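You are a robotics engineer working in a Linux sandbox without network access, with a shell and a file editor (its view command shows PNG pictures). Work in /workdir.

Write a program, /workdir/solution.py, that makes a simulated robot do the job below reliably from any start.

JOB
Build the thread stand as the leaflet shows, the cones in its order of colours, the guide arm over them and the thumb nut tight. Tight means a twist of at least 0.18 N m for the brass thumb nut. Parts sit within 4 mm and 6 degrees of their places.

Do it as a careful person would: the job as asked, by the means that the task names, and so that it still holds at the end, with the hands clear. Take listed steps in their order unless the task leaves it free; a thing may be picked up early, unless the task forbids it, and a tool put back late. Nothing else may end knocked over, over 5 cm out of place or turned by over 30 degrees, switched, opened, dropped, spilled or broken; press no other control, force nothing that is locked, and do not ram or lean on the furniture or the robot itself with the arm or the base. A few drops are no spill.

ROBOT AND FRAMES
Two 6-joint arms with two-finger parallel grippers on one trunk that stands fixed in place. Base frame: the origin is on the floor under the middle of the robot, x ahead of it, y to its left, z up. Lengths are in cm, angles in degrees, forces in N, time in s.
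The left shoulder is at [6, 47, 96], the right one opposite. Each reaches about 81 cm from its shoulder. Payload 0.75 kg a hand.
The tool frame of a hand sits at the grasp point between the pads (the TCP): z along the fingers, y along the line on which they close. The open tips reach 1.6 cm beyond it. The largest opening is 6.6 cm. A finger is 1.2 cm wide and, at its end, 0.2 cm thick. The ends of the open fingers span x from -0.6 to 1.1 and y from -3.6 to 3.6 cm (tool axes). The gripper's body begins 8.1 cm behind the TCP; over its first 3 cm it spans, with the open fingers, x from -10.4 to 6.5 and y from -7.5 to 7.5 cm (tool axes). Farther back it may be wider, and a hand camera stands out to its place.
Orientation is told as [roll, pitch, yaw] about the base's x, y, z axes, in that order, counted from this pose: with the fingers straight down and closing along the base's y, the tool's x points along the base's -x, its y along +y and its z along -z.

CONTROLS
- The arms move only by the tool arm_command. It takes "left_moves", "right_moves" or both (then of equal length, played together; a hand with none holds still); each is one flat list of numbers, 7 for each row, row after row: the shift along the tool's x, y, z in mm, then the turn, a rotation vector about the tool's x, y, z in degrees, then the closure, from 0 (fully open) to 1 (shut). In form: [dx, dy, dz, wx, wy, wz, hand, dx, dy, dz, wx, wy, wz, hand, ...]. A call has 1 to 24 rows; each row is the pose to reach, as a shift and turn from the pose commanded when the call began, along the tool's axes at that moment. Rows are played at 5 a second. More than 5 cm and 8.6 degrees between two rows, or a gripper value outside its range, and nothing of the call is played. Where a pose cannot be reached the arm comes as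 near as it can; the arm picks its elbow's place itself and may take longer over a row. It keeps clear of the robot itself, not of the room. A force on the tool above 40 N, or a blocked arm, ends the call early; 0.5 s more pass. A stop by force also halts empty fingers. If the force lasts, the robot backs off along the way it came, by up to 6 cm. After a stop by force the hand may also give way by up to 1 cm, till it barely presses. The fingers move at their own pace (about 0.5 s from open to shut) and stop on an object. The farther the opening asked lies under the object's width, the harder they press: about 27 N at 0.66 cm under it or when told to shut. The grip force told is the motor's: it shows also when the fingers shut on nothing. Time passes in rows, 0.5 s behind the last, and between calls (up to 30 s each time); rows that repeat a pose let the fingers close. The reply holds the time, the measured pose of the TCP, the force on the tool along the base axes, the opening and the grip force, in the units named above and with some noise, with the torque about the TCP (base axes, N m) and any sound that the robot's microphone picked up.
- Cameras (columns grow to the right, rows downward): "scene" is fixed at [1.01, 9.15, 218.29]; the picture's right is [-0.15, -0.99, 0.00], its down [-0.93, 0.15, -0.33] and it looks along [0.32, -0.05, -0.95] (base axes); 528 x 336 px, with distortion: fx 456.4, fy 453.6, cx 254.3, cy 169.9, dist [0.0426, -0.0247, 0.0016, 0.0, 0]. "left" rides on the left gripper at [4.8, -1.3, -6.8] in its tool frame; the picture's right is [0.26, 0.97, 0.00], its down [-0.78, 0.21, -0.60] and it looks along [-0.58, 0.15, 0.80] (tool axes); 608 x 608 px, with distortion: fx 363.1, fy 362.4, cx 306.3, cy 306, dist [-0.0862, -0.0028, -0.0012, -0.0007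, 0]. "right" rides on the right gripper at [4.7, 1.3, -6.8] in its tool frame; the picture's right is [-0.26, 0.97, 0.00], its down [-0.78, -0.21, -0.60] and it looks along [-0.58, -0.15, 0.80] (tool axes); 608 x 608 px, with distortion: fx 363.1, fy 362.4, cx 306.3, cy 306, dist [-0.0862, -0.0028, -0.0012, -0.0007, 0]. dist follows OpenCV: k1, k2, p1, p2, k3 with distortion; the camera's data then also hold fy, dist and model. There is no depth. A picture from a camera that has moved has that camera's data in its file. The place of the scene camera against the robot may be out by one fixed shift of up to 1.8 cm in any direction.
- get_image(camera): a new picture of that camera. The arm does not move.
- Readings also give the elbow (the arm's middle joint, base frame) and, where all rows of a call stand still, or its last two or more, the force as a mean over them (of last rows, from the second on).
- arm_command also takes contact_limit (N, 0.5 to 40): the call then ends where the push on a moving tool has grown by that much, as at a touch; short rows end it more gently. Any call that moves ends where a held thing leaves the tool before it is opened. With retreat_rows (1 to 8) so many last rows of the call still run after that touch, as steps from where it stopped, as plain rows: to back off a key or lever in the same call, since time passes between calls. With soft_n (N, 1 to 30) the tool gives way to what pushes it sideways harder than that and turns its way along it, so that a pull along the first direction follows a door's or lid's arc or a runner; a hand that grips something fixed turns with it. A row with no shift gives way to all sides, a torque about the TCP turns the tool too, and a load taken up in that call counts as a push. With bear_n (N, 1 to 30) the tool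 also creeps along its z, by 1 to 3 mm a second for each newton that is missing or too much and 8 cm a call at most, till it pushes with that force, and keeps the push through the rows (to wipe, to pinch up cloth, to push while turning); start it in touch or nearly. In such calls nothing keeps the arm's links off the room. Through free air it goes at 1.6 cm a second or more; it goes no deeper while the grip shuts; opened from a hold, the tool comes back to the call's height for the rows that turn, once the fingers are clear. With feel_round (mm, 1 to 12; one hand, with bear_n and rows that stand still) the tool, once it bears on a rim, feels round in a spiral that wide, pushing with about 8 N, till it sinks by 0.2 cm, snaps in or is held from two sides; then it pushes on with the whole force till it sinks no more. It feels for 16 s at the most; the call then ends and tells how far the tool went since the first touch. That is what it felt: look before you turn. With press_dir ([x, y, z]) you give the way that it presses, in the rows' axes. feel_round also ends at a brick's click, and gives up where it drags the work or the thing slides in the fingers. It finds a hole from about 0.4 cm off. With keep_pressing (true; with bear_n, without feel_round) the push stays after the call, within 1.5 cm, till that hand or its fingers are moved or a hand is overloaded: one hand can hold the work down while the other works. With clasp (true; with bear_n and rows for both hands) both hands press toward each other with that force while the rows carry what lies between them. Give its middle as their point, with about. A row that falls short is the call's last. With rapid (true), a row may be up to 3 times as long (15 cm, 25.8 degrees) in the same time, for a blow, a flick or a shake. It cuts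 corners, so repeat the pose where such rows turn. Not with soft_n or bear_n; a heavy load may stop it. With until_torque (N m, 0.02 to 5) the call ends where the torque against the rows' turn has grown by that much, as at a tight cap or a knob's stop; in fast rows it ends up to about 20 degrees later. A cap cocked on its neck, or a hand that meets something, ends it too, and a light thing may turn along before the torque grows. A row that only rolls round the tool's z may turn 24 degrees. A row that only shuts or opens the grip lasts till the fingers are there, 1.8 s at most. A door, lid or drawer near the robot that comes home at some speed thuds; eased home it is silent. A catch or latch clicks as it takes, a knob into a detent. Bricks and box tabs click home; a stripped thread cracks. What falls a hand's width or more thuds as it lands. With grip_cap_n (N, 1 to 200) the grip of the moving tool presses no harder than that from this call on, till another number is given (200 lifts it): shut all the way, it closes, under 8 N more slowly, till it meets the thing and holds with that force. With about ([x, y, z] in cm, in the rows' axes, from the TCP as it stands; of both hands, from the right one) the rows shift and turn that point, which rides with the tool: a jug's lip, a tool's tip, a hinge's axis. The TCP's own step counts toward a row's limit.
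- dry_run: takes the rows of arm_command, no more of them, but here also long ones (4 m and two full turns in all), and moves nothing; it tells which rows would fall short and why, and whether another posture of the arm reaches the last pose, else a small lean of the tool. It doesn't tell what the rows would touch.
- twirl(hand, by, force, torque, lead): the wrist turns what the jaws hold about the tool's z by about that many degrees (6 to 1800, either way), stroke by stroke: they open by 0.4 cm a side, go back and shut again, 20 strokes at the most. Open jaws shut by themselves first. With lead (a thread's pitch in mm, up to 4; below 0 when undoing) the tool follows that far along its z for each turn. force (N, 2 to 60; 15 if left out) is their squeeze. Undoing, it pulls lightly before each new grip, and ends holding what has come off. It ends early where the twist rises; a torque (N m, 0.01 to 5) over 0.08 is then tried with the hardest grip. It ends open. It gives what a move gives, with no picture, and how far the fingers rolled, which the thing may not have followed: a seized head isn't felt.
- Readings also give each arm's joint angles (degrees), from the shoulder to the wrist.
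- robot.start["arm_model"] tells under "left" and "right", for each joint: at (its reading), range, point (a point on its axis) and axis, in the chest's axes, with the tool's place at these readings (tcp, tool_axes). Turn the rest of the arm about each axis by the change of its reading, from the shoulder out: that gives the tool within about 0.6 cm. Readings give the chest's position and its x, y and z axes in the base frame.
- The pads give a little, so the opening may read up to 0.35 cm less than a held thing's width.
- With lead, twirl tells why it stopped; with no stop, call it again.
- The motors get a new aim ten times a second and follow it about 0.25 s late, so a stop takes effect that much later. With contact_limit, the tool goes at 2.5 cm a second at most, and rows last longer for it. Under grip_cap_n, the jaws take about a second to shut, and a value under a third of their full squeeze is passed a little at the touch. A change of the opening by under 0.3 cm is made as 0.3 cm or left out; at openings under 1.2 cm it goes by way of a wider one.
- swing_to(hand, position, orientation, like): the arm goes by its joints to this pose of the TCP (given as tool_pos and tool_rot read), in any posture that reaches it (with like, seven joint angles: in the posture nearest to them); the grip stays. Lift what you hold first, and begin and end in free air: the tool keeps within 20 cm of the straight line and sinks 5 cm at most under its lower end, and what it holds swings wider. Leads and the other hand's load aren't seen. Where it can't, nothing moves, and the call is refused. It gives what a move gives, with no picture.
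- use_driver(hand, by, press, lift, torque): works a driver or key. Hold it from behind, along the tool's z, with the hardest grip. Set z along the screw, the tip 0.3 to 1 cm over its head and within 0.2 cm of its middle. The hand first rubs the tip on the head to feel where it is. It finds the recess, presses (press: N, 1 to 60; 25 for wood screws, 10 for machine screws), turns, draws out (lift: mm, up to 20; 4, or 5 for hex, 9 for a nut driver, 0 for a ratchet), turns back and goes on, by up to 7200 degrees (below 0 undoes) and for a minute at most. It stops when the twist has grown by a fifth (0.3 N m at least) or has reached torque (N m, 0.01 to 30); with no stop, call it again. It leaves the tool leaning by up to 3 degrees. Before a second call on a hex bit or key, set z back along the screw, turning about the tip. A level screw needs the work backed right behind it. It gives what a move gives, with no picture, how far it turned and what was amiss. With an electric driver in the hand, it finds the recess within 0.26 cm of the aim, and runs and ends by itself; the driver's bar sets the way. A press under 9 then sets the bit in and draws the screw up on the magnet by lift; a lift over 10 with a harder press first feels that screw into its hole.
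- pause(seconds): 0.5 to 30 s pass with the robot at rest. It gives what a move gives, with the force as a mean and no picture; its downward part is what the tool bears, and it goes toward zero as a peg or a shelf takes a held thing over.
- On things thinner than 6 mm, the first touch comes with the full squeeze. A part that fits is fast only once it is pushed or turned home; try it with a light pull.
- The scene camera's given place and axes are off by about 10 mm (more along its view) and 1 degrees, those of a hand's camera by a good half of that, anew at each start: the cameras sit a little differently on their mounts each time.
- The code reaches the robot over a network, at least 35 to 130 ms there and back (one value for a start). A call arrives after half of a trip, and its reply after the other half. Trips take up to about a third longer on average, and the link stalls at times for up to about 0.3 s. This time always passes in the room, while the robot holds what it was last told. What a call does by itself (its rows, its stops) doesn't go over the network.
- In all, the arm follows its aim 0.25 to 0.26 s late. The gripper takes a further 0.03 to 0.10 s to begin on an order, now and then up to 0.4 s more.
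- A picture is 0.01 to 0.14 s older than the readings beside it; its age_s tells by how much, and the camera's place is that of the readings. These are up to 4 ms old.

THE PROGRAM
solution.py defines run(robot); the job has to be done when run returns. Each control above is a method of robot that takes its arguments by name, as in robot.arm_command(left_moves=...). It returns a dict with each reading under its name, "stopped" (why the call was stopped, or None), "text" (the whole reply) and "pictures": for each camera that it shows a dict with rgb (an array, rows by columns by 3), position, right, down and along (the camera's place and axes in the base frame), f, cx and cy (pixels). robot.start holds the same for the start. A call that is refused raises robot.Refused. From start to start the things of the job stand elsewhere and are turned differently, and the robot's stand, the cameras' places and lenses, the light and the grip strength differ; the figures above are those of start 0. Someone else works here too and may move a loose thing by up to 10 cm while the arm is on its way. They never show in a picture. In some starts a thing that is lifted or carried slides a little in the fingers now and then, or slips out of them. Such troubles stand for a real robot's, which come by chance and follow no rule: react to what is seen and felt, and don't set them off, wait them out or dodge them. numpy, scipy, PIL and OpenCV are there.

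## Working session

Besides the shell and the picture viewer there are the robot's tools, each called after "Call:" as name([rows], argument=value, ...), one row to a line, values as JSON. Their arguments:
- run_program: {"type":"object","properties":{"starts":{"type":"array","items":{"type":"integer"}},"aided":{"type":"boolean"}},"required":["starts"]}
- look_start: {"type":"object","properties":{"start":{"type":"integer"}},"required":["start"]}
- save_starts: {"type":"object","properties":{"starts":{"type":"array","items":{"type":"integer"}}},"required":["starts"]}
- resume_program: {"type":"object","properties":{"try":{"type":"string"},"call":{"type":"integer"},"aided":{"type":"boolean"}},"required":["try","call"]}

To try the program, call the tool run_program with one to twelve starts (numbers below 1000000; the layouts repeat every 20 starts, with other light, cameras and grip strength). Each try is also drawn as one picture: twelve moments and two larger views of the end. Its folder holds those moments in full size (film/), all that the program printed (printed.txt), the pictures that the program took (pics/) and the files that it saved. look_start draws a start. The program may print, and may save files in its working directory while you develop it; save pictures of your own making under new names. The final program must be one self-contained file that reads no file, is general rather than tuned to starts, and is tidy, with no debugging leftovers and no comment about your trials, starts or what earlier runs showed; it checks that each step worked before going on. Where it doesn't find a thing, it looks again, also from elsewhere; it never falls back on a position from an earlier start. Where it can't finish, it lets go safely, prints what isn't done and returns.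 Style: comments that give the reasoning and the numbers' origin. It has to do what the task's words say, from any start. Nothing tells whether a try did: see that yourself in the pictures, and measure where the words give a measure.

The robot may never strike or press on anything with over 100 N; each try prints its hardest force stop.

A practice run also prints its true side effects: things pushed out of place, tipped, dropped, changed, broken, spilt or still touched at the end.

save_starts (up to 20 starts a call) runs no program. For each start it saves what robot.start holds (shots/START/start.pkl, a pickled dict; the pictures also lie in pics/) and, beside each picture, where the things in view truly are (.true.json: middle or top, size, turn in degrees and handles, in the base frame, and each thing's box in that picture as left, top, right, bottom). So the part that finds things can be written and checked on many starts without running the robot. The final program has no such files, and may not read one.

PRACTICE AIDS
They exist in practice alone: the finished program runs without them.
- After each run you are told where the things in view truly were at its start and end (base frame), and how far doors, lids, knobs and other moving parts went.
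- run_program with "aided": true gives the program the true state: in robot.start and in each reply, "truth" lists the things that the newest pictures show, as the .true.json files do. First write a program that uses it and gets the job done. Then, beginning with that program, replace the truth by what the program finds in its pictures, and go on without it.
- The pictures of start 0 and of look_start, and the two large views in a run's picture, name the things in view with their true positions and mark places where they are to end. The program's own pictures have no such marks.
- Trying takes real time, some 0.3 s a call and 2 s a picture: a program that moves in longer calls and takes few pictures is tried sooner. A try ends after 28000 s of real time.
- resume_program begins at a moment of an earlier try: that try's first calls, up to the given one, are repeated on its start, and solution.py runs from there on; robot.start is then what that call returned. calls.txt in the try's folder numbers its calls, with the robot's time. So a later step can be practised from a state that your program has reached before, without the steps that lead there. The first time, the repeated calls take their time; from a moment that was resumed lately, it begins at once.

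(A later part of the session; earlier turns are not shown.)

```bash
cd /workdir; cat src/h_plan.py src/i_job.py
```

```text
# ---------------------------------------------------------------------------------------------
# Planning: which arm takes a part, by what grip, with what tilt and heading
# ---------------------------------------------------------------------------------------------

PAD = np.array([0.33, 0.0, 1.0])  # middle of the pads' ends in the tool's frame, 0.65 cm behind the tips
SLACK = 1.5  # how much wider than a part the fingers open round it


class Grip:
    """The pads' place on a part, its width there, and the hand's heading against the part (None: any)."""

    def __init__(self, point, width, facing=None, cost=0.0):
        self.point, self.width, self.facing, self.cost = np.array(point, float), width, facing, cost

    def fits(self, width):
        return self.width - 0.55 < width < self.width + 0.3  # the pads give by up to 0.35 cm

    def tool(self, place, heading, tilt):
        R = grip_axes(heading, tilt)
        return pose(R, apply(place, self.point) - R @ PAD)


# The finger tips stay 0.3 cm above whatever lies under them. Tall parts are taken near the top, from
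# where they hang straight; the guide arm as near to its hub and to its weight's middle as reach allows.
GRIPS = {
    SPINDLE: [Grip((0, 0, 8.2), 0.8)],
    DISH: [Grip((0, 0, 1.35), 2.0)],
    SLEEVE: [Grip((0, 0, 2.1), 2.95)],
    CONE: [Grip((0, 0, 7.4), 4.4)],
    NUT: [Grip((0, 0, 1.1), 2.74)],
    MAST: [Grip((0, 0, 17.6), 1.2, 0), Grip((0, 0, 20.1), 0.78, 0, 0.5)]
    + [Grip((0, 0, 21.7), 0.58, f, 2.0) for f in (30, 45, 60)],
    GUIDE: [Grip((-3.3, 0, 1.05), 1.2, f) for f in (0, 180)] + [Grip((0, 0, 1.2), 2.4, f, 0.3) for f in (0, 180)]
    + [Grip((-SOCKET_X, y, 1.05), 1.4, f, 0.5 + 0.15 * abs(y)) for y in (-5, -2.2, 2.2, 5) for f in (90, -90)],
}
TILTS = (0, 10, 20, 28, 36, 43, 50, 56, 64, 72)


class Seat:
    """Where a part is to go: `height` up the axis of a frame on its parent (of the room, without one).
    At each of the `entries`, the highest first, its foot has to find a hole or a peg."""

    def __init__(self, parent, frame, height, *entries):
        self.parent, self.frame, self.height, self.entries = parent, frame, height, entries
        self.entry = max(entries, default=height)

    def at(self, height):
        return (self.parent.world if self.parent else np.eye(4)) @ self.frame @ pose(None, UP * height)

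    @property
    def place(self):
        return self.at(self.height)

    def linked(self):
        return self.parent.frame(self.frame @ pose(None, UP * self.height))


class Stance:
    """A way to come straight down on a place with a grip."""

    def __init__(self, arm, grip, heading, tilt, joints, cost):
        self.arm, self.grip, self.heading, self.tilt, self.joints, self.cost = arm, grip, heading, tilt, joints, cost


def stance(arm, room, grip, place, heading, tilt, rise):
    """Judge one way to stand over a place, from the grip itself up to `rise`; None if it won't do."""
    tool, joints = grip.tool(place, heading, tilt), []
    for height in np.linspace(0, rise, math.ceil(rise / 3) + 1):
        joints.append(arm.joints_for(raised(tool, height), joints[-1] if joints else None))
        if not allowed(arm, joints[-1]):
            return None
    joints = np.array(joints)
    straight, stretch = np.abs(joints[:, 4]).min(), joints[:, 2].min()
    # With the wrist nearly straight, two of its joints would have to whirl to keep the tool's axes.
    if straight < 9 or np.abs(np.diff(joints, axis=0)).max() > 22:
        return None
    gap = np.inf
    for q in joints:
        gap = min(gap, room.gap(arm, q, grip.width + SLACK, tips_low=True))
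        if gap < 0.15:
            return None
    # Each term is about 1 where a stance begins to be a nuisance. An elbow under 28 degrees can't make fine steps.
    cost = (tilt / 45) ** 2 + 3 * max(1.3 - gap, 0) ** 2 + max(20 - straight, 0) / 12
    cost += max(45 - stretch, 0) ** 2 / 400 + max(28 - stretch, 0) / 2
    return Stance(arm, grip, heading, tilt, joints, cost + np.abs(joints[0, [3, 5]]).sum() / 250)


def best_stance(arm, room, kind, grip, place, tilt, rise):
    if grip.facing is None:
        headings = bearing(place[:3, 3] - arm.kin.shoulder) + np.arange(-100, 101, 12.5)
    else:
        headings = bearing(place[:3, 0]) + grip.facing + np.arange(0, 360, kind.symmetry)
    options = (stance(arm, room, grip, place, heading, tilt, rise) for heading in headings)
    return min(filter(None, options), key=lambda option: option.cost, default=None)


def stances(arms, room, kind, place, seat=None):
    """The best stance over a place for each arm, grip and tilt that has one."""
    found = {}
    for arm, grip, tilt in itertools.product(arms, GRIPS[kind], TILTS):
        found[arm, grip, tilt] = best_stance(arm, room, kind, grip, place, tilt, max(hover(kind, grip), clearing(seat)))
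    return {key: option for key, option in found.items() if option}


def best_carry(taking, giving):
    """The cheapest pair of stances that share arm, grip and tilt, so that the part stays upright."""
    pairs = [(taking[key].cost + giving[key].cost + key[1].cost, taking[key], giving[key])
             for key in taking if key in giving]
    return min(pairs, key=lambda pair: pair[0], default=(np.inf, None, None))


def hover(kind, grip):
    """How far above its grip the hand waits, with the finger tips 2.8 cm over the part."""
    return kind.height - grip.point[2] + 3.5


def clearing(seat):
    """How far a part has to rise to be 2 cm clear of its seat."""
    return 2 + (seat.entry - seat.height if seat else 0)


def sweep(arm, room, grip, place, tilt):
    """The headings, highest first, through which a tilted hand can swing round an upright axis."""
    middle = bearing(place[:3, 3] - arm.kin.shoulder)

    def within_reach(heading):
        joints = [arm.joints_for(raised(grip.tool(place, heading, tilt), height)) for height in (0, 1)]
        return all(allowed(arm, q) and q[2] > 28 and abs(q[4]) > 14 and room.gap(arm, q, grip.width + SLACK) > 1
                   for q in joints)

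    sides = [list(itertools.takewhile(within_reach, middle + way * np.arange(0, 70, 3.5))) for way in (1, -1)]
    return np.array(sides[0][:0:-1] + sides[1])


# ---------------------------------------------------------------------------------------------
# The robot's skills: looking, travelling, taking a part and putting it on its seat
# ---------------------------------------------------------------------------------------------

# Tool poses of the left arm (x, y, z, heading, tilt), mirrored for the right one. They are high enough to
# clear anything in the kit, cover the bench between them, and differ enough to show the joints' errors.
LOOKOUTS = [(33, 8, 34, -10, -8), (36, 10, 30, -12, 20), (28, 24, 32, -40, 5), (32, 27, 36, 5, -12),
            (48, 30, 35, 0, -5), (50, 24, 33, -85, -10)]
PARKING = (22, 34, 34, -25, 0)
RODS = (SPINDLE, MAST)


def loose_in_hand(thing, grip, slide, turn):
    """The doubt of a held part: it can slide between the pads and turn about their axis, but hardly else."""
    lever = carried(np.eye(6), -thing.place[:3, :3] @ grip.point)
    sideways, awry = min(slide / 3, 0.04), min(turn / 3, 0.5 + turn / 15)
    return lever @ spread([slide, sideways, slide], [awry, turn, awry]) @ lever.T


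def aim_within(thing):
    """A cone's bore is wide; the chamfers that lead the other parts are 0.1 cm."""
    return 0.25 if thing.kind is CONE else 0.08


class Hands:
    def __init__(self, robot):
        self.robot, self.belief, self.rng = robot, Belief(), np.random.default_rng(1)
        self.arms = [Arm(self, "left"), Arm(self, "right")]
        self.scene = Scene(self.belief, self.arms)
        self.watcher = None  # the idle arm, while its camera is on the seat that the other one serves
        self.part = None  # the part that a hand has last reached for

    def call(self, control, **arguments):
        try:
            reply = getattr(self.robot, control)(**arguments)
        except self.robot.Refused as refusal:
            raise Refusal(f"{control} was refused: {refusal}")
        for arm in self.arms:
            arm.take_readings(reply)
        return reply

    def other(self, arm):
        return self.arms[arm is self.arms[0]]

    def look(self, *arms):
        """All pictures are taken before any is worked on, since the joints creep meanwhile."""
        arms = [arm for arm in arms if arm]
        pictures = [self.robot.get_image(camera=arm.side)["pictures"][arm.side] for arm in arms]
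        shots = [self.scene.develop(arm, picture) for arm, picture in zip(arms, pictures)]
        for shot in shots:
            self.scene.take_in(shot)
        return shots

    def sees(self, thing, *arms):
        return any(thing in shot.seen for shot in self.look(*arms))

    def posture(self, arm, x, y, z, heading, tilt):
        side = 1 if arm.side == "left" else -1
        return arm.joints_for(pose(grip_axes(side * heading, tilt), [x, side * y, z]))

    def room_for(self, arm, but=()):
        other = self.other(arm)
        return Room(self.scene, but, arm_balls(other, other.q, other.width))

    def travel(self, arm, q, ask_for_room=True):
        """Go to a posture by a clear way. If there is none, or the arm is stopped, the other one makes room."""
        if not allowed(arm, q):
            raise Trouble(f"the {arm.side} arm doesn't reach there")
        for last in (False, True):
            try:
                path = route(arm, q, self.room_for(arm), self.rng)
                if path is None:
                    raise Trouble(f"no clear way for the {arm.side} arm")
                for waypoint in path:
                    if np.abs(waypoint - arm.q).max() > 0.3 or not arm.synced:
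                        arm.swing(waypoint)
                return
            except Trouble as trouble:
                if last or isinstance(trouble, Slipped):
                    raise
            if ask_for_room and not self.other(arm).load:
                self.park(self.other(arm), False)

    def park(self, arm, ask_for_room=True):
        self.travel(arm, self.posture(arm, *PARKING), ask_for_room)

    def viewpoints(self, arm, targets, room, screens, across=None, distances=(19, 25, 33), dips=(12, 25, 40, 60),
                   anew=False):
        """Postures from which the arm's camera sees the target points, the best first. Seen at a right angle
        to the level direction `across`, they show just what another camera can't tell: the depth."""
        middle, found = np.mean(targets, 0), []
        radial = bearing(middle - arm.kin.shoulder)
        for heading, dip, distance in itertools.product(radial + np.arange(-90, 91, 15), dips, distances):
            # The camera looks 36 degrees above the fingers; the targets go 10 degrees below its axis,
            # where the fingers hide nothing.
            R = grip_axes(heading, 90 - dip - 36 + 10)
            ray = rz(bearing(R @ arm.seat[:3, 2])) @ rot([0, dip * DEG, 0])[:, 0]
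            eye = middle - distance * ray
            q = arm.joints_for(pose(R, eye - R @ arm.seat[:3, 3]))
            if allowed(arm, q) and abs(q[4]) > 8:  # with a straight wrist, the robot may split the roll another way
                cost = distance / 15 + abs(dip - 25) / 50 + abs(heading - radial) / 200
                if across is not None:
                    cost += 1.2 / max(abs(math.sin((bearing(ray) - bearing(across)) * DEG)), 0.2)
                if anew:
                    cost += sum(2 for before in arm.eyes[-4:] if angle(middle - before, ray) < 20)
                found.append((cost + 6 * hidden_by(screens, eye, np.array(targets)).mean(), q))
        found.sort(key=lambda option: option[0])
        return (q for _, q in found if room.gap(arm, q, OPEN) > 2)

    def take_up(self, arm, viewpoints):
        """Go to the first of the viewpoints that can be reached."""
        for q in itertools.islice(viewpoints, 5):
            try:
                self.travel(arm, q)
            except Slipped:
                raise
            except Trouble:
                continue
            arm.set_opening(OPEN)
            arm.eyes.append(apply(arm.tool, arm.seat[:3, 3]))
            return True
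        return False

    def look_at(self, arm, targets, **options):
        screens = [(thing.kind.shape, thing.world, 0.2) for thing in self.scene.things
                   if np.linalg.norm(thing.world[:2, 3] - np.mean(targets, 0)[:2]) > 1.5]
        if self.take_up(arm, self.viewpoints(arm, targets, self.room_for(arm), screens, **options)):
            return self.look(arm)[0]
        return None

    def post_watcher(self, thing, seat, giving, postures=(), across=None):
        """Put the idle arm where it sees the part meet its seat from the side, clear of the other's postures.
        With `across`, it goes to a new place, from where that direction shows."""
        arm, watcher = giving.arm, self.other(giving.arm)
        balls = [arm_balls(arm, q, 4.0) for q in [arm.q, *postures, *giving.joints[[0, -1]]]]
        balls += [outline_balls(thing.kind, seat.at(height))[::4] for height in (seat.height, seat.entry + 2)]
        room = Room(self.scene, (), np.vstack(balls))
        tool = giving.grip.tool(seat.at(seat.entry), giving.heading, giving.tilt)
        targets = [seat.at(seat.entry + h)[:3, 3] for h in (-1.5, 0, 0.8, thing.kind.height / 4)]
        screens = [(HAND, tool, 0.5)] + [(other.kind.shape, other.world, 0.2) for other in self.scene.things
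                                         if other not in (thing, seat.parent, *self.touched_at(seat))]
        anew, across = across is not None, rz(giving.heading)[:, 0] if across is None else across
        if seat.parent and self.take_up(watcher, self.viewpoints(watcher, targets, room, screens, across, anew=anew)):
            self.watcher = watcher
        else:
            self.watcher = None
            self.park(watcher)

    def touched_at(self, seat):
        """The rod that a seat is on, with all that is on it already."""
        on_a_rod = seat and seat.parent and seat.parent.kind in RODS
        return [seat.parent] + self.scene.riders(seat.parent) if on_a_rod else []

    def room_at(self, seat, but=(), to_come=()):
        """What a hand has to keep clear of at a seat: of all that is on its rod, only the guide arm's bar."""
        touched = self.touched_at(seat)
        bars = [(CROSS_BAR, thing.place) for thing in touched if thing.kind is GUIDE and thing not in but]
        return Room(self.scene, [*touched, *but], to_come=[*to_come, *bars])

    def take(self, thing, stance):
        """Come down on a part, looking again on the way in case it has been moved, grip it and lift it."""
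        arm, grip, kind = stance.arm, stance.grip, thing.kind
        planned, lift = thing.place.copy(), max(clearing(thing.seat), 3.0)
        self.part, arm.grip = thing, grip

        def goal(height):
            turned = wrapped(bearing(thing.place[:3, 0]) - bearing(planned[:3, 0])) if kind.symmetry else 0
            return raised(grip.tool(thing.place, stance.heading + turned, stance.tilt), height)

        def check(doubt):
            if not thing.seat:
                thing.loosen(spread([doubt, doubt, 0], [0, 0, 5 * doubt * bool(kind.symmetry)]))
            if not self.sees(thing, arm):
                thing.misses += 1
            if thing.misses or np.linalg.norm(apply(thing.place, grip.point) - apply(planned, grip.point)) > 0.8:
                raise Trouble(f"the {kind.name} isn't where it was")

        top = max(hover(kind, grip), clearing(thing.seat) * bool(self.touched_at(thing.seat)))
        self.travel(arm, arm.joints_for(goal(top)))
        arm.set_opening(grip.width + SLACK)
        check(0.15)
        arm.line(goal(hover(kind, grip) - 2.2))
        check(0.03)
        arm.settle(goal(0), 0.15, PAD, speed=5)
        check(0.03)
        if np.linalg.norm(arm.miss(goal(0), PAD)[:3]) > 0.25:
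            arm.settle(goal(0), 0.2, PAD)
        arm.set_opening(0)
        if not grip.fits(arm.width):
            raise Trouble(f"the fingers shut to {arm.width:.1f} cm on the {kind.name}")
        held = inv(arm.tool) @ thing.place
        held[1, 3] -= apply(held, grip.point)[1]  # the fingers centre it
        arm.load, arm.load_width, arm.source = thing, arm.width, thing.seat
        thing.place, thing.holder, thing.seat = held, arm, None
        self.belief.renew(thing.slot, loose_in_hand(thing, grip, 0.1, 0.9 if kind in RODS else 1.5))
        arm.views = 0
        arm.rise(lift)
        self.check_load(arm)

    def check_load(self, arm, watcher=None, slide=0.0, turn=0.0):
        """Measure how the part sits in the hand, where it may have slid and turned by about so much (cm, degrees),
        or by more if the pictures say so. As a rule the watcher's view goes first: it is the more telling one."""
        thing, grip = arm.load, arm.grip
        arm.check_grip()
        thing.loosen(loose_in_hand(thing, grip, max(slide, 0.015), max(turn, 0.1)))
        shots = self.look(arm, watcher)[::-1]
        jumps = [loose_in_hand(thing, grip, *jump) for jump in ((0.2, 3), (0.6, 9))]
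        jumped = self.scene.grant_jump(shots, thing, jumps)
        for wider in (0, 1, 1):
            arm.views = 1 if jumped or slide or wider else arm.views + 1
            doubt = wider * loose_in_hand(thing, grip, 1.0, 18)
            thing.loosen(doubt)
            # The hand's own camera sees the part the same way each time, errors included, so that tells ever less.
            if any([self.scene.measure(shot, thing, worth=arm.views ** -2.0 if shot.arm is arm else 1.0)
                    for shot in jumped or shots]):
                return
            thing.loosen(-doubt)
        raise Trouble(f"the {thing.kind.name} can't be made out in the {arm.side} hand")

    def blind_side(self, thing, seat):
        """The largest level doubt of a part's foot against its seat, as a vector (cm)."""
        slope = held_against(thing.frame, lambda: seat.parent.frame(seat.frame @ pose(None, UP * seat.entry)))()[1][:2]
        values, vectors = np.linalg.eigh(slope @ self.belief.cov @ slope.T)
        return np.r_[vectors[:, 1] * math.sqrt(values[1]), 0]

    def tool_over(self, seat, stance, height, aside=(0, 0, 0)):
        """The tool's pose that puts the part in hand on the seat's axis, turned as the stance has it."""
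        thing, target = stance.arm.load, seat.at(height)
        turned = target[:3, :3].T @ grip_axes(stance.heading, stance.tilt) @ thing.place[:3, :3]
        yaw = math.degrees(math.atan2(turned[1, 0] - turned[0, 1], turned[0, 0] + turned[1, 1]))
        if thing.kind.symmetry:
            yaw -= wrapped(yaw, thing.kind.symmetry)
        return pose(None, aside) @ target @ pose(rz(yaw)) @ inv(thing.place)

    def offset(self, thing, seat):
        """A part's foot in the seat's frame, and the angle between their axes."""
        relative = inv(seat.at(0)) @ thing.world
        return relative[:3, 3], angle(relative[:3, 2], UP)

    def skew(self, thing):
        """How far a part is turned against the base (degrees)."""
        turn = bearing(thing.place[:3, 0]) - bearing(self.scene.one(BASE).place[:3, 0])
        return wrapped(turn, thing.kind.symmetry) if thing.kind.symmetry else 0

    def line_up(self, seat, stance, height, aside):
        arm, foot = stance.arm, stance.arm.load.place[:3, 3]
        for _ in range(3):
            arm.settle(self.tool_over(seat, stance, height, aside), aim_within(arm.load), foot, speed=4, tries=3)
            self.check_load(arm, self.watcher)
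            miss = arm.miss(self.tool_over(seat, stance, height, aside), foot)
            if np.linalg.norm(miss[:2]) < aim_within(arm.load) and np.linalg.norm(miss[3:5]) < 1.2 * DEG:
                return

    def watch_anew(self, seat, stance):
        """Move the watcher to where it shows what the pictures so far have told least."""
        arm = stance.arm
        self.post_watcher(arm.load, seat, stance, across=self.blind_side(arm.load, seat))
        self.check_load(arm, self.watcher)

    def feel_after(self, seat, arm):
        """Where the part's foot has got to in the seat's frame, after a touch that may have shifted both."""
        if self.touched_at(seat):
            self.scene.jostle(seat.parent)
        self.check_load(arm, self.watcher, 0.05, 0.5)
        return self.offset(arm.load, seat)[0]

    def stir(self, seat, stance, height, shift=0.35, lean=1.2):
        """Under a light push, lead the part twice round its place, by up to `shift` cm and `lean` degrees.
        That slips it off a rim or a ledge, and frees it where it binds."""
        arm, goal = stance.arm, self.tool_over(seat, stance, height)
        foot = pose(None, arm.load.place[:3, 3])
        twists = [np.r_[shift * rz(45 * k)[:, 0], lean * DEG * (rz(-45 * k)[:, 0] + UP * math.sin(k))]
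                  * min(k / 2, (16 - k) / 2, 1) for k in range(17)]
        arm.follow([nudged(goal @ foot, twist) @ inv(foot) for twist in twists], free=False)

    def enter(self, seat, stance, entry):
        """Thread the part onto its seat. The arm gives about 1 cm for 7 N, so a miss only presses lightly.
        After two misses the aim goes round the place that the cameras tell, in case they are a little out."""
        arm, thing = stance.arm, stance.arm.load
        depth, enough = min(0.9, entry - seat.height + 0.3), min(0.45, 0.6 * (entry - seat.height))
        for misses, turn in enumerate((0, 0, 0, 180, 90, 270)):
            if misses == 1 or (misses == 0 and np.linalg.norm(self.blind_side(thing, seat)) > 1.2 * aim_within(thing)):
                self.watch_anew(seat, stance)
            aside = rz(turn) @ unit(self.blind_side(thing, seat)) * 1.6 * aim_within(thing) * (misses > 1)
            self.line_up(seat, stance, entry + 0.45, aside)
            arm.line(self.tool_over(seat, stance, entry - depth, aside), speed=2, free=False)
            for stirred in (False, True):
                foot = self.feel_after(seat, arm)
                if np.linalg.norm(foot[:2]) > 0.8:  # no part gets down beside its seat nearer than 1 cm
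                    break
                if foot[2] < entry - enough:
                    return
                if not stirred:
                    self.stir(seat, stance, entry - depth)
            arm.rise(entry + 1.0 - foot[2], speed=3)
        raise Trouble(f"the {thing.kind.name} won't go onto its seat")

    def let_go(self, arm, seat):
        """Open the fingers. The part drops by what it still lacked, and settles within its play."""
        thing, arm.load = arm.load, None
        place, link = thing.frame()
        lacking, tilt = place[2, 3] - seat.place[2, 3], 2.5 if thing.kind is GUIDE else 1.0
        doubt = spread([0.1, 0.1, 0.1 + abs(lacking) / 2], [tilt, tilt, tilt * bool(thing.kind.symmetry)])
        thing.move_to(raised(place, -lacking), link, doubt)
        thing.seat = seat if seat.parent else None
        arm.set_opening(arm.grip.width + SLACK)
        if self.touched_at(seat):
            self.scene.jostle(seat.parent)

    def put(self, seat, stance):
        """Put the part in hand on a seat and let go; tells whether it shows there. Once it is threaded on, it is
        let go even if it binds, since it is mostly the hand that cocks it."""
        arm, thing = stance.arm, stance.arm.load
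        self.travel(arm, arm.joints_for(self.tool_over(seat, stance, seat.entry + 2)))
        self.check_load(arm, self.watcher, 0.04, 0.4)
        for entry in seat.entries:
            self.enter(seat, stance, entry)
        for press in (0.8, 1.3, None):  # cm: up to 9 N
            arm.line(self.tool_over(seat, stance, seat.height - 0.2), speed=4, free=False)
            height = self.feel_after(seat, arm)[2]
            if height < seat.height + 0.2 or not press:
                break
            self.stir(seat, stance, height - press)
        self.let_go(arm, seat)
        arm.rise(max(hover(thing.kind, stance.grip), clearing(seat)), speed=8, free=True)
        return self.sees(thing, arm, self.watcher)
```

```bash
cd /workdir; cat src/*.py > solution.py; cp solution.py dev/clean_032.py; cat src/f_arm.py src/j_nut.py
```

```text
# ---------------------------------------------------------------------------------------------
# Moving an arm. The joints are soft and stick, so commands are worked out joint by joint.
# ---------------------------------------------------------------------------------------------

class Trouble(Exception):
    """A step didn't go as planned; whoever catches it looks again and starts that step anew."""


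class Slipped(Trouble):
    """The part is no longer in the hand."""


class Refusal(Trouble):
    """The robot wouldn't take a call, and nothing has moved."""


OPEN = 6.6  # the largest opening


class Arm(ArmModel):
    def __init__(self, job, side):
        super().__init__(job.belief, job.robot.start, side)
        self.job = job
        self.load, self.load_width = None, 0.0  # the part in hand, and the opening at which it was gripped
        self.grip, self.source = None, None  # how that part was taken, and from which seat
        self.views = 0  # how often the hand's camera has seen that part sit as it does
        self.eyes = []  # the places to which its camera has been sent
        self.bias = np.zeros((2, 6))  # what this arm's friction adds to band(), going down and going up
        self.way = np.zeros(6)  # the direction in which each joint last moved
        self.command, self.synced, self.closure = self.q + self.band(self.q, self.way), False, 0.0

    def band(self, q, way):
        """How far the command has to lead each joint (degrees) to move it `way`: gravity's sag and friction,
        as fitted to the readings of free moves. The shoulder's band alone is over 2 cm wide at the tool."""
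        lever = self.kin.levers(q)
        sag = np.array([0, -0.07, -0.12, 0, -0.05, 0]) - np.array([0, 1.19, 0.36, 5.5, 2.5, 0]) * lever
        friction = np.array([0.15, 0.55 + 0.58 * abs(lever[1]), 0.42, 0.22, 0.25, 0.25])
        return sag + way * friction + self.bias[(way > 0).astype(int), np.arange(6)] * np.abs(way)

    def learn(self, before, free):
        """After a free move, what the joints that moved lag their command by is their band. That doesn't hold
        for a straight wrist or a stretched arm, which the robot may set otherwise than was meant."""
        moved = (np.abs(self.q - before) > 0.15) & (np.sign(self.q - before) == self.way)
        miss = np.where(moved, self.command - self.q - self.band(self.q, self.way), 0)
        if not self.synced:
            self.command = self.command - miss
        elif free and abs(self.q[4]) > 8 and self.q[2] > 33 and np.abs(miss).max() < 1:
            self.bias[(self.way > 0).astype(int), np.arange(6)] += 0.4 * miss

    def steps(self, start, end, shift, turn):
        """Joint commands from one to another, so close that the tool goes at most so far (cm, degrees) between them."""
        twist = twist_between(self.kin.forward(start), self.kin.forward(end))
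        count = max(np.linalg.norm(twist[:3]) / shift, np.linalg.norm(twist[3:]) / (turn * DEG),
                    np.abs(end - start).max() / (2.5 * turn))
        return list(np.linspace(start, end, math.floor(count) + 2)[1:])

    def play(self, commands):
        """Run through joint commands, a row each (more where one would be too long), and give the reply."""
        commands = [step for a, b in zip([self.command] + commands, commands) for step in self.steps(a, b, 4.2, 7.8)]
        for first in range(0, len(commands), 24):
            start, rows = self.kin.forward(self.command), []
            for command in commands[first:first + 24]:
                step = inv(start) @ self.kin.forward(command)
                rows += [*step[:3, 3] * 10, *rotvec(step[:3, :3]) / DEG, self.closure]
            reply = self.job.call("arm_command", **{self.side + "_moves": [float(v) for v in rows]})
            self.command = command
            if reply["stopped"]:
                self.stopped(reply)
        return reply

    def stopped(self, reply):
        """A call that ends early leaves the command near where the tool is; the next swing sets it anew."""
        self.command, self.synced = self.q + self.band(self.q, self.way), False
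        self.check_grip()
        raise Trouble(f"the {self.side} arm was stopped: {reply['stopped']}")

    @property
    def has_lost_load(self):
        return self.load and self.width < self.load_width - min(0.6 * self.load_width, 0.8)

    def check_grip(self):
        if self.has_lost_load:
            raise Slipped(f"the {self.load.kind.name} slipped out of the {self.side} hand")

    def joints_along(self, A, B, like, splits=2):
        """The joints at pose B, led up to by those on the way from A where a joint has far to go."""
        q = self.joints_for(B, like)
        if q is not None and np.abs(q - like).max() < 14:
            return [q]
        if q is None or not splits:
            raise Trouble(f"the {self.side} arm can't follow the path")
        half = nudged(A, twist_between(A, B) / 2)
        first = self.joints_along(A, half, like, splits - 1)
        return first + self.joints_along(half, B, first[-1], splits - 1)

    def follow(self, poses, free=True):
        """Lead the tool through true poses, one a row. A joint that has to turn round first gets a row in
        which only its command crosses the band, so that all joints start together and the path is straight."""
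        before, path = self.q, [self.q]
        for A, B in zip([self.tool] + poses, poses):
            path += self.joints_along(A, B, path[-1])
        path, commands, command, way = np.array(path), [], self.command.copy(), self.way.copy()
        anchor = path[0].copy()  # where each joint is held by friction
        for k in range(1, len(path)):
            ahead = path[min(k + 2, len(path) - 1)] - anchor
            moving = np.abs(ahead) > 0.025
            turned = moving & (np.sign(ahead) != way)
            way = np.where(moving, np.sign(ahead), way)
            if turned[1]:
                commands.append(np.where(moving, anchor + self.band(anchor, 0.9 * way), command))
            command = np.where(moving, path[k] + self.band(path[k], way), command)
            anchor = np.where(moving, way * np.maximum(way * path[k], way * anchor), anchor)
            commands.append(command)
        self.way = way
        reply = self.play(commands + commands[-1:])
        self.learn(before, free)
        return reply

    def line(self, goal, speed=8.0, free=True):
        """Go straight to a true pose at `speed` cm a second."""
        start = self.tool
        twist = twist_between(start, goal)
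        rows = math.ceil(max(np.linalg.norm(twist[:3]) / (speed / 5), np.linalg.norm(twist[3:]) / (4 * DEG), 1))
        return self.follow([nudged(start, twist * k / rows) for k in range(1, rows + 1)], free)

    def rise(self, height, speed=5.0, free=False):
        """Go straight up. An arm that is too stretched for it tips the hand, which brings the wrist nearer."""
        for tip in (0, 2, 5, 9, 14):
            goal = raised(self.tool @ pose(None, PAD) @ pose(rot([0, -tip * DEG, 0])) @ pose(None, -PAD), height)
            if allowed(self, self.joints_for(goal)):
                return self.line(goal, speed, free=free)

    def miss(self, goal, point=(0, 0, 0)):
        """The twist that still parts the tool from a goal, told at a point of the tool's frame."""
        at = pose(None, point)
        return twist_between(self.tool @ at, goal @ at)

    def sparing(self, goal, point):
        """The goal or, where the shoulder would have to turn round for a small step, the nearest pose without it.
        Crossing the shoulder's band shakes the other joints, and the wrist can put the point in place as well."""
        weights = np.array([1, 1, 0.4, 5, 5, 5])  # a degree of lean counts like 0.09 cm
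        slope, miss = carried(self.kin.jacobian(self.q), self.tool[:3, :3] @ point), self.miss(goal, point)
        if not -0.6 < np.linalg.solve(slope, miss)[1] * self.way[1] < 0:
            return goal
        slope[:, 1] = 0
        step = np.linalg.lstsq(slope * weights[:, None], miss * weights, rcond=None)[0]
        return self.true_pose(self.q + step) if np.linalg.norm((miss - slope @ step) * weights) < 0.08 else goal

    def settle(self, goal, within=0.1, point=(0, 0, 0), speed=8.0, tries=4):
        """Go to a pose, and correct by the readings. Height counts less: it is the loosest and matters least.
        Where a correction gains little, friction is higher than reckoned, and the next one aims beyond the goal."""
        aim, last = goal, np.inf
        for _ in range(tries):
            self.line(self.sparing(aim, point), speed)
            miss = np.linalg.norm(self.miss(goal, point) * [1, 1, 0.4, 8, 8, 8])
            if miss < within:
                return
            if 0.7 * last < miss < 0.6:
                aim = nudged(aim, 0.7 * self.miss(goal))
            last = miss

    def swing_command(self, q, start):
        way = np.where(np.abs(q - start) > 0.05, np.sign(q - start), self.way)
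        return q + self.band(q, way), way

    def swing(self, q, splits=3):
        """Go by the joints. A swing that the robot refuses as a whole is asked for in halves."""
        before = self.q
        command, way = self.swing_command(q, before)
        if self.synced and min(before[2], q[2]) < 42 and min(before[4], q[4]) > 10:
            # A stretched arm reads its own friction and inertia as a great force, so it goes slowly, in rows.
            self.way = way
            self.play(self.steps(self.command, command, 2.4, 6) + [command])
            return self.learn(before, False)
        T = self.kin.forward(command)
        try:
            reply = self.job.call("swing_to", hand=self.side, position=T[:3, 3].tolist(),
                                  orientation=to_rpy(T[:3, :3]).tolist(), like=np.insert(command, 2, 0).tolist())
        except Refusal:
            if not splits:
                raise
            self.swing((before + q) / 2, splits - 1)
            return self.swing(q, splits - 1)
        self.command, self.way, self.synced = command, way, True
        if reply["stopped"]:
            self.stopped(reply)
        self.learn(before, False)

    @property
    def opening(self):
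        return OPEN * (1 - self.closure)

    def set_opening(self, width):
        """The fingers take 0.5 s for their whole way and may start 0.5 s late: three rows and the call's tail."""
        closure = float(np.clip(1 - width / OPEN, 0, 1))
        if abs(closure - self.closure) > 0.01:
            self.closure = closure
            self.play([self.command] * 3)


# ---------------------------------------------------------------------------------------------
# Screwing the thumb nut down
# ---------------------------------------------------------------------------------------------

TIGHT = 0.18  # N m, as the job says


class Spanner:
    """The nut is too far out for an upright hand, so a tilted one swings round the stud in strokes.

    The pads limit the twist. They slip on the nut at about 0.01 N m for each newton of grip, which is
    enough for the job and too little to harm an M6 thread."""
    # With the pads' middle under 0.95 cm up the nut, the finger tips drag the guide arm along; over 1.8 cm they
    # miss the knurls.
    GRIP, HOME = Grip((0, 0, 1.33), 2.74), MAST_SHOULDER + HUB_TOP
    FIRM = 0.12  # N m; twice what it takes to turn the nut while it runs free
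    ASKEW = 3.0  # degrees; with the mast's lean, that takes the guide arm's middle 3 mm from its place

    def __init__(self, hands, nut):
        """Choose the arm for a wide swing with little tilt, and mark the headings at which the twist is read."""
        self.hands, self.nut, self.guide, room = hands, nut, hands.scene.one(GUIDE), hands.room_at(nut.seat)
        options = [(sweep(arm, room, self.GRIP, nut.seat.at(self.HOME), tilt), arm, tilt)
                   for arm in hands.arms for tilt in TILTS]
        options = [(headings, arm, tilt) for headings, arm, tilt in options if len(headings) > 4
                   and stance(arm, room, self.GRIP, nut.place, np.median(headings), tilt, hover(NUT, self.GRIP))]
        if not options:
            raise Trouble("neither hand can turn the thumb nut")
        headings, self.arm, self.tilt = max(options, key=lambda option: np.ptp(option[0]) - 2.2 * option[2])
        # The twist rises and falls with the knurls every 30 degrees, so it takes four readings 14 degrees apart.
        self.marks = np.linspace(headings[0], headings[-1], max(round(np.ptp(headings) / 14), 4) + 1)
        self.middle, self.gap = np.mean(headings), 0.0

    def at(self, heading, shift=(0, 0, 0)):
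        return pose(None, shift) @ self.GRIP.tool(self.nut.place, heading, self.tilt)

    @property
    def heading(self):
        return bearing(self.arm.tool[:3, 2] - self.arm.tool[:3, 0])

    def turn_to(self, heading, shift=(0, 0, 0)):
        """Swing round the stud; gives the twist about it that is read at the end (N m)."""
        arm, turn = self.arm, wrapped(heading - self.heading)
        headings = self.heading + np.linspace(0, turn, math.floor(abs(turn) / 7.5) + 2)[1:]
        reply = arm.follow([self.at(heading, shift) for heading in headings], free=arm.opening > 0)
        lever = (arm.tool[:3, 3] - self.nut.place[:3, 3]) / 100
        return reply[arm.side + "_torque"][2] + np.cross(lever, reply[arm.side + "_wrist_force"])[2]

    def look(self):
        """See how far the nut still is over the guide arm's hub, and how the guide arm is turned."""
        self.hands.scene.jostle(self.nut.seat.parent)
        self.guide.loosen(spread(0, [0, 0, 2]))
        for doubt in (0.03, 0.3):
            self.nut.loosen(spread([0, 0, doubt], 0))
            if self.hands.sees(self.nut, self.arm):
                self.gap = self.hands.offset(self.nut, self.nut.seat)[0][2] - self.HOME
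                return
        raise Trouble("the thumb nut doesn't show on the stud")

    def grip_at(self, mark):
        """A stretched arm overdoes small corrections, so a miss is made good by a new swing with another aim."""
        arm, trim = self.arm, np.zeros(3)
        for _ in range(5):
            self.turn_to(mark, trim)
            self.look()
            miss = arm.miss(self.at(mark), PAD)[:3]
            if np.abs(miss).max() < 0.33:
                arm.set_opening(0)
                if abs(arm.miss(self.at(mark), PAD)[2]) < 0.45 and self.GRIP.fits(arm.width):
                    return
                self.let_go()
            trim += 0.7 * miss
            self.turn_to(mark + math.copysign(22, self.middle - mark), trim)
        raise Trouble("the fingers don't get a fair grip on the thumb nut")

    def let_go(self):
        self.arm.set_opening(self.GRIP.width + SLACK)

    def idle_stroke(self):
        """What the joints' own friction reads as at the marks."""
        self.turn_to(self.marks[0])
        return [self.turn_to(mark) for mark in self.marks[1:]]

    def turn_gripping(self, heading):
        """Turn with the nut between the pads; gives the twist, or None if the nut has walked out between them.
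        While it is high on the stud, a push of 2 N makes the thread take hold."""
        width = self.arm.width
        try:
            twist = self.turn_to(heading, -0.25 * UP * (self.gap > 0.35))
        except Trouble:
            if self.arm.width > width - 0.15:
                raise
        return twist if self.arm.width > width - 0.15 else None

    def stroke(self, first, idle):
        """Grip at a mark and turn till the swing ends, the nut stands or it is lost.
        Gives the last four twists if they are firm, else none."""
        twists, firm = [], False
        self.grip_at(self.marks[first])
        for mark, friction in zip(self.marks[first + 1:], idle[first:]):
            twist = self.turn_gripping(mark)
            if twist is None:
                break
            twists.append(twist - friction)
            firm = np.mean(twists[-4:]) > self.FIRM
            if firm and len(twists) > 3:
                self.turn_gripping(self.heading + 2.5)  # takes the mast back to the middle of its play
                break
        if not firm:
            self.nut.place = raised(self.nut.place, -THREAD * (self.marks[first] - mark) / 360 * (self.gap > 0))
        self.let_go()
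        return twists[-4:] * int(firm)

    def straighten(self):
        """If the guide arm has been clamped askew, slacken the nut until its own weight squares it on the
        mast again; tells whether that was needed."""
        for strokes in range(5):
            self.look()
            if abs(self.hands.skew(self.guide)) < self.ASKEW or self.gap > 0.3:
                break
            self.grip_at(self.marks[-1])
            self.turn_to(self.marks[0])
            self.let_go()
        return strokes > 0

    def screw_down(self):
        """Gives the twist that the nut has withstood on the guide arm."""
        hands, arm = self.hands, self.arm
        hands.part, arm.grip = self.nut, self.GRIP
        hands.park(hands.other(arm))
        hands.travel(arm, arm.joints_for(self.at(self.middle, UP * hover(NUT, self.GRIP))))
        self.let_go()
        self.look()
        arm.settle(self.at(self.middle), 0.2, PAD, speed=5)
        idle = np.median([self.idle_stroke() for _ in range(3)], 0)
        twists, twist, slackenings = [], 0.0, 0  # the twists of the latest strokes, as long as each was firm
        for _ in range(round(1.5 * (self.nut.seat.height - self.HOME) / THREAD * 360 / np.ptp(self.marks)) + 20):
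            latest = self.stroke((len(self.marks) - 5) // 2 * bool(twists), idle)
            twists = twists + latest if latest else []
            if twists and slackenings < 3 and self.straighten():
                twists, slackenings = [], slackenings + 1
            # The thread keeps the highest twist that it has had. A single reading may be 0.04 N m off, so a fifth
            # of them have to vouch for it.
            twist = np.quantile(twists, 0.8) if len(twists) > 15 and self.gap < 0.3 else 0.0
            if twist > TIGHT + 0.04 or len(twists) > 31:
                break
        self.turn_to(self.middle)
        arm.rise(hover(NUT, self.GRIP))
        return twist
```

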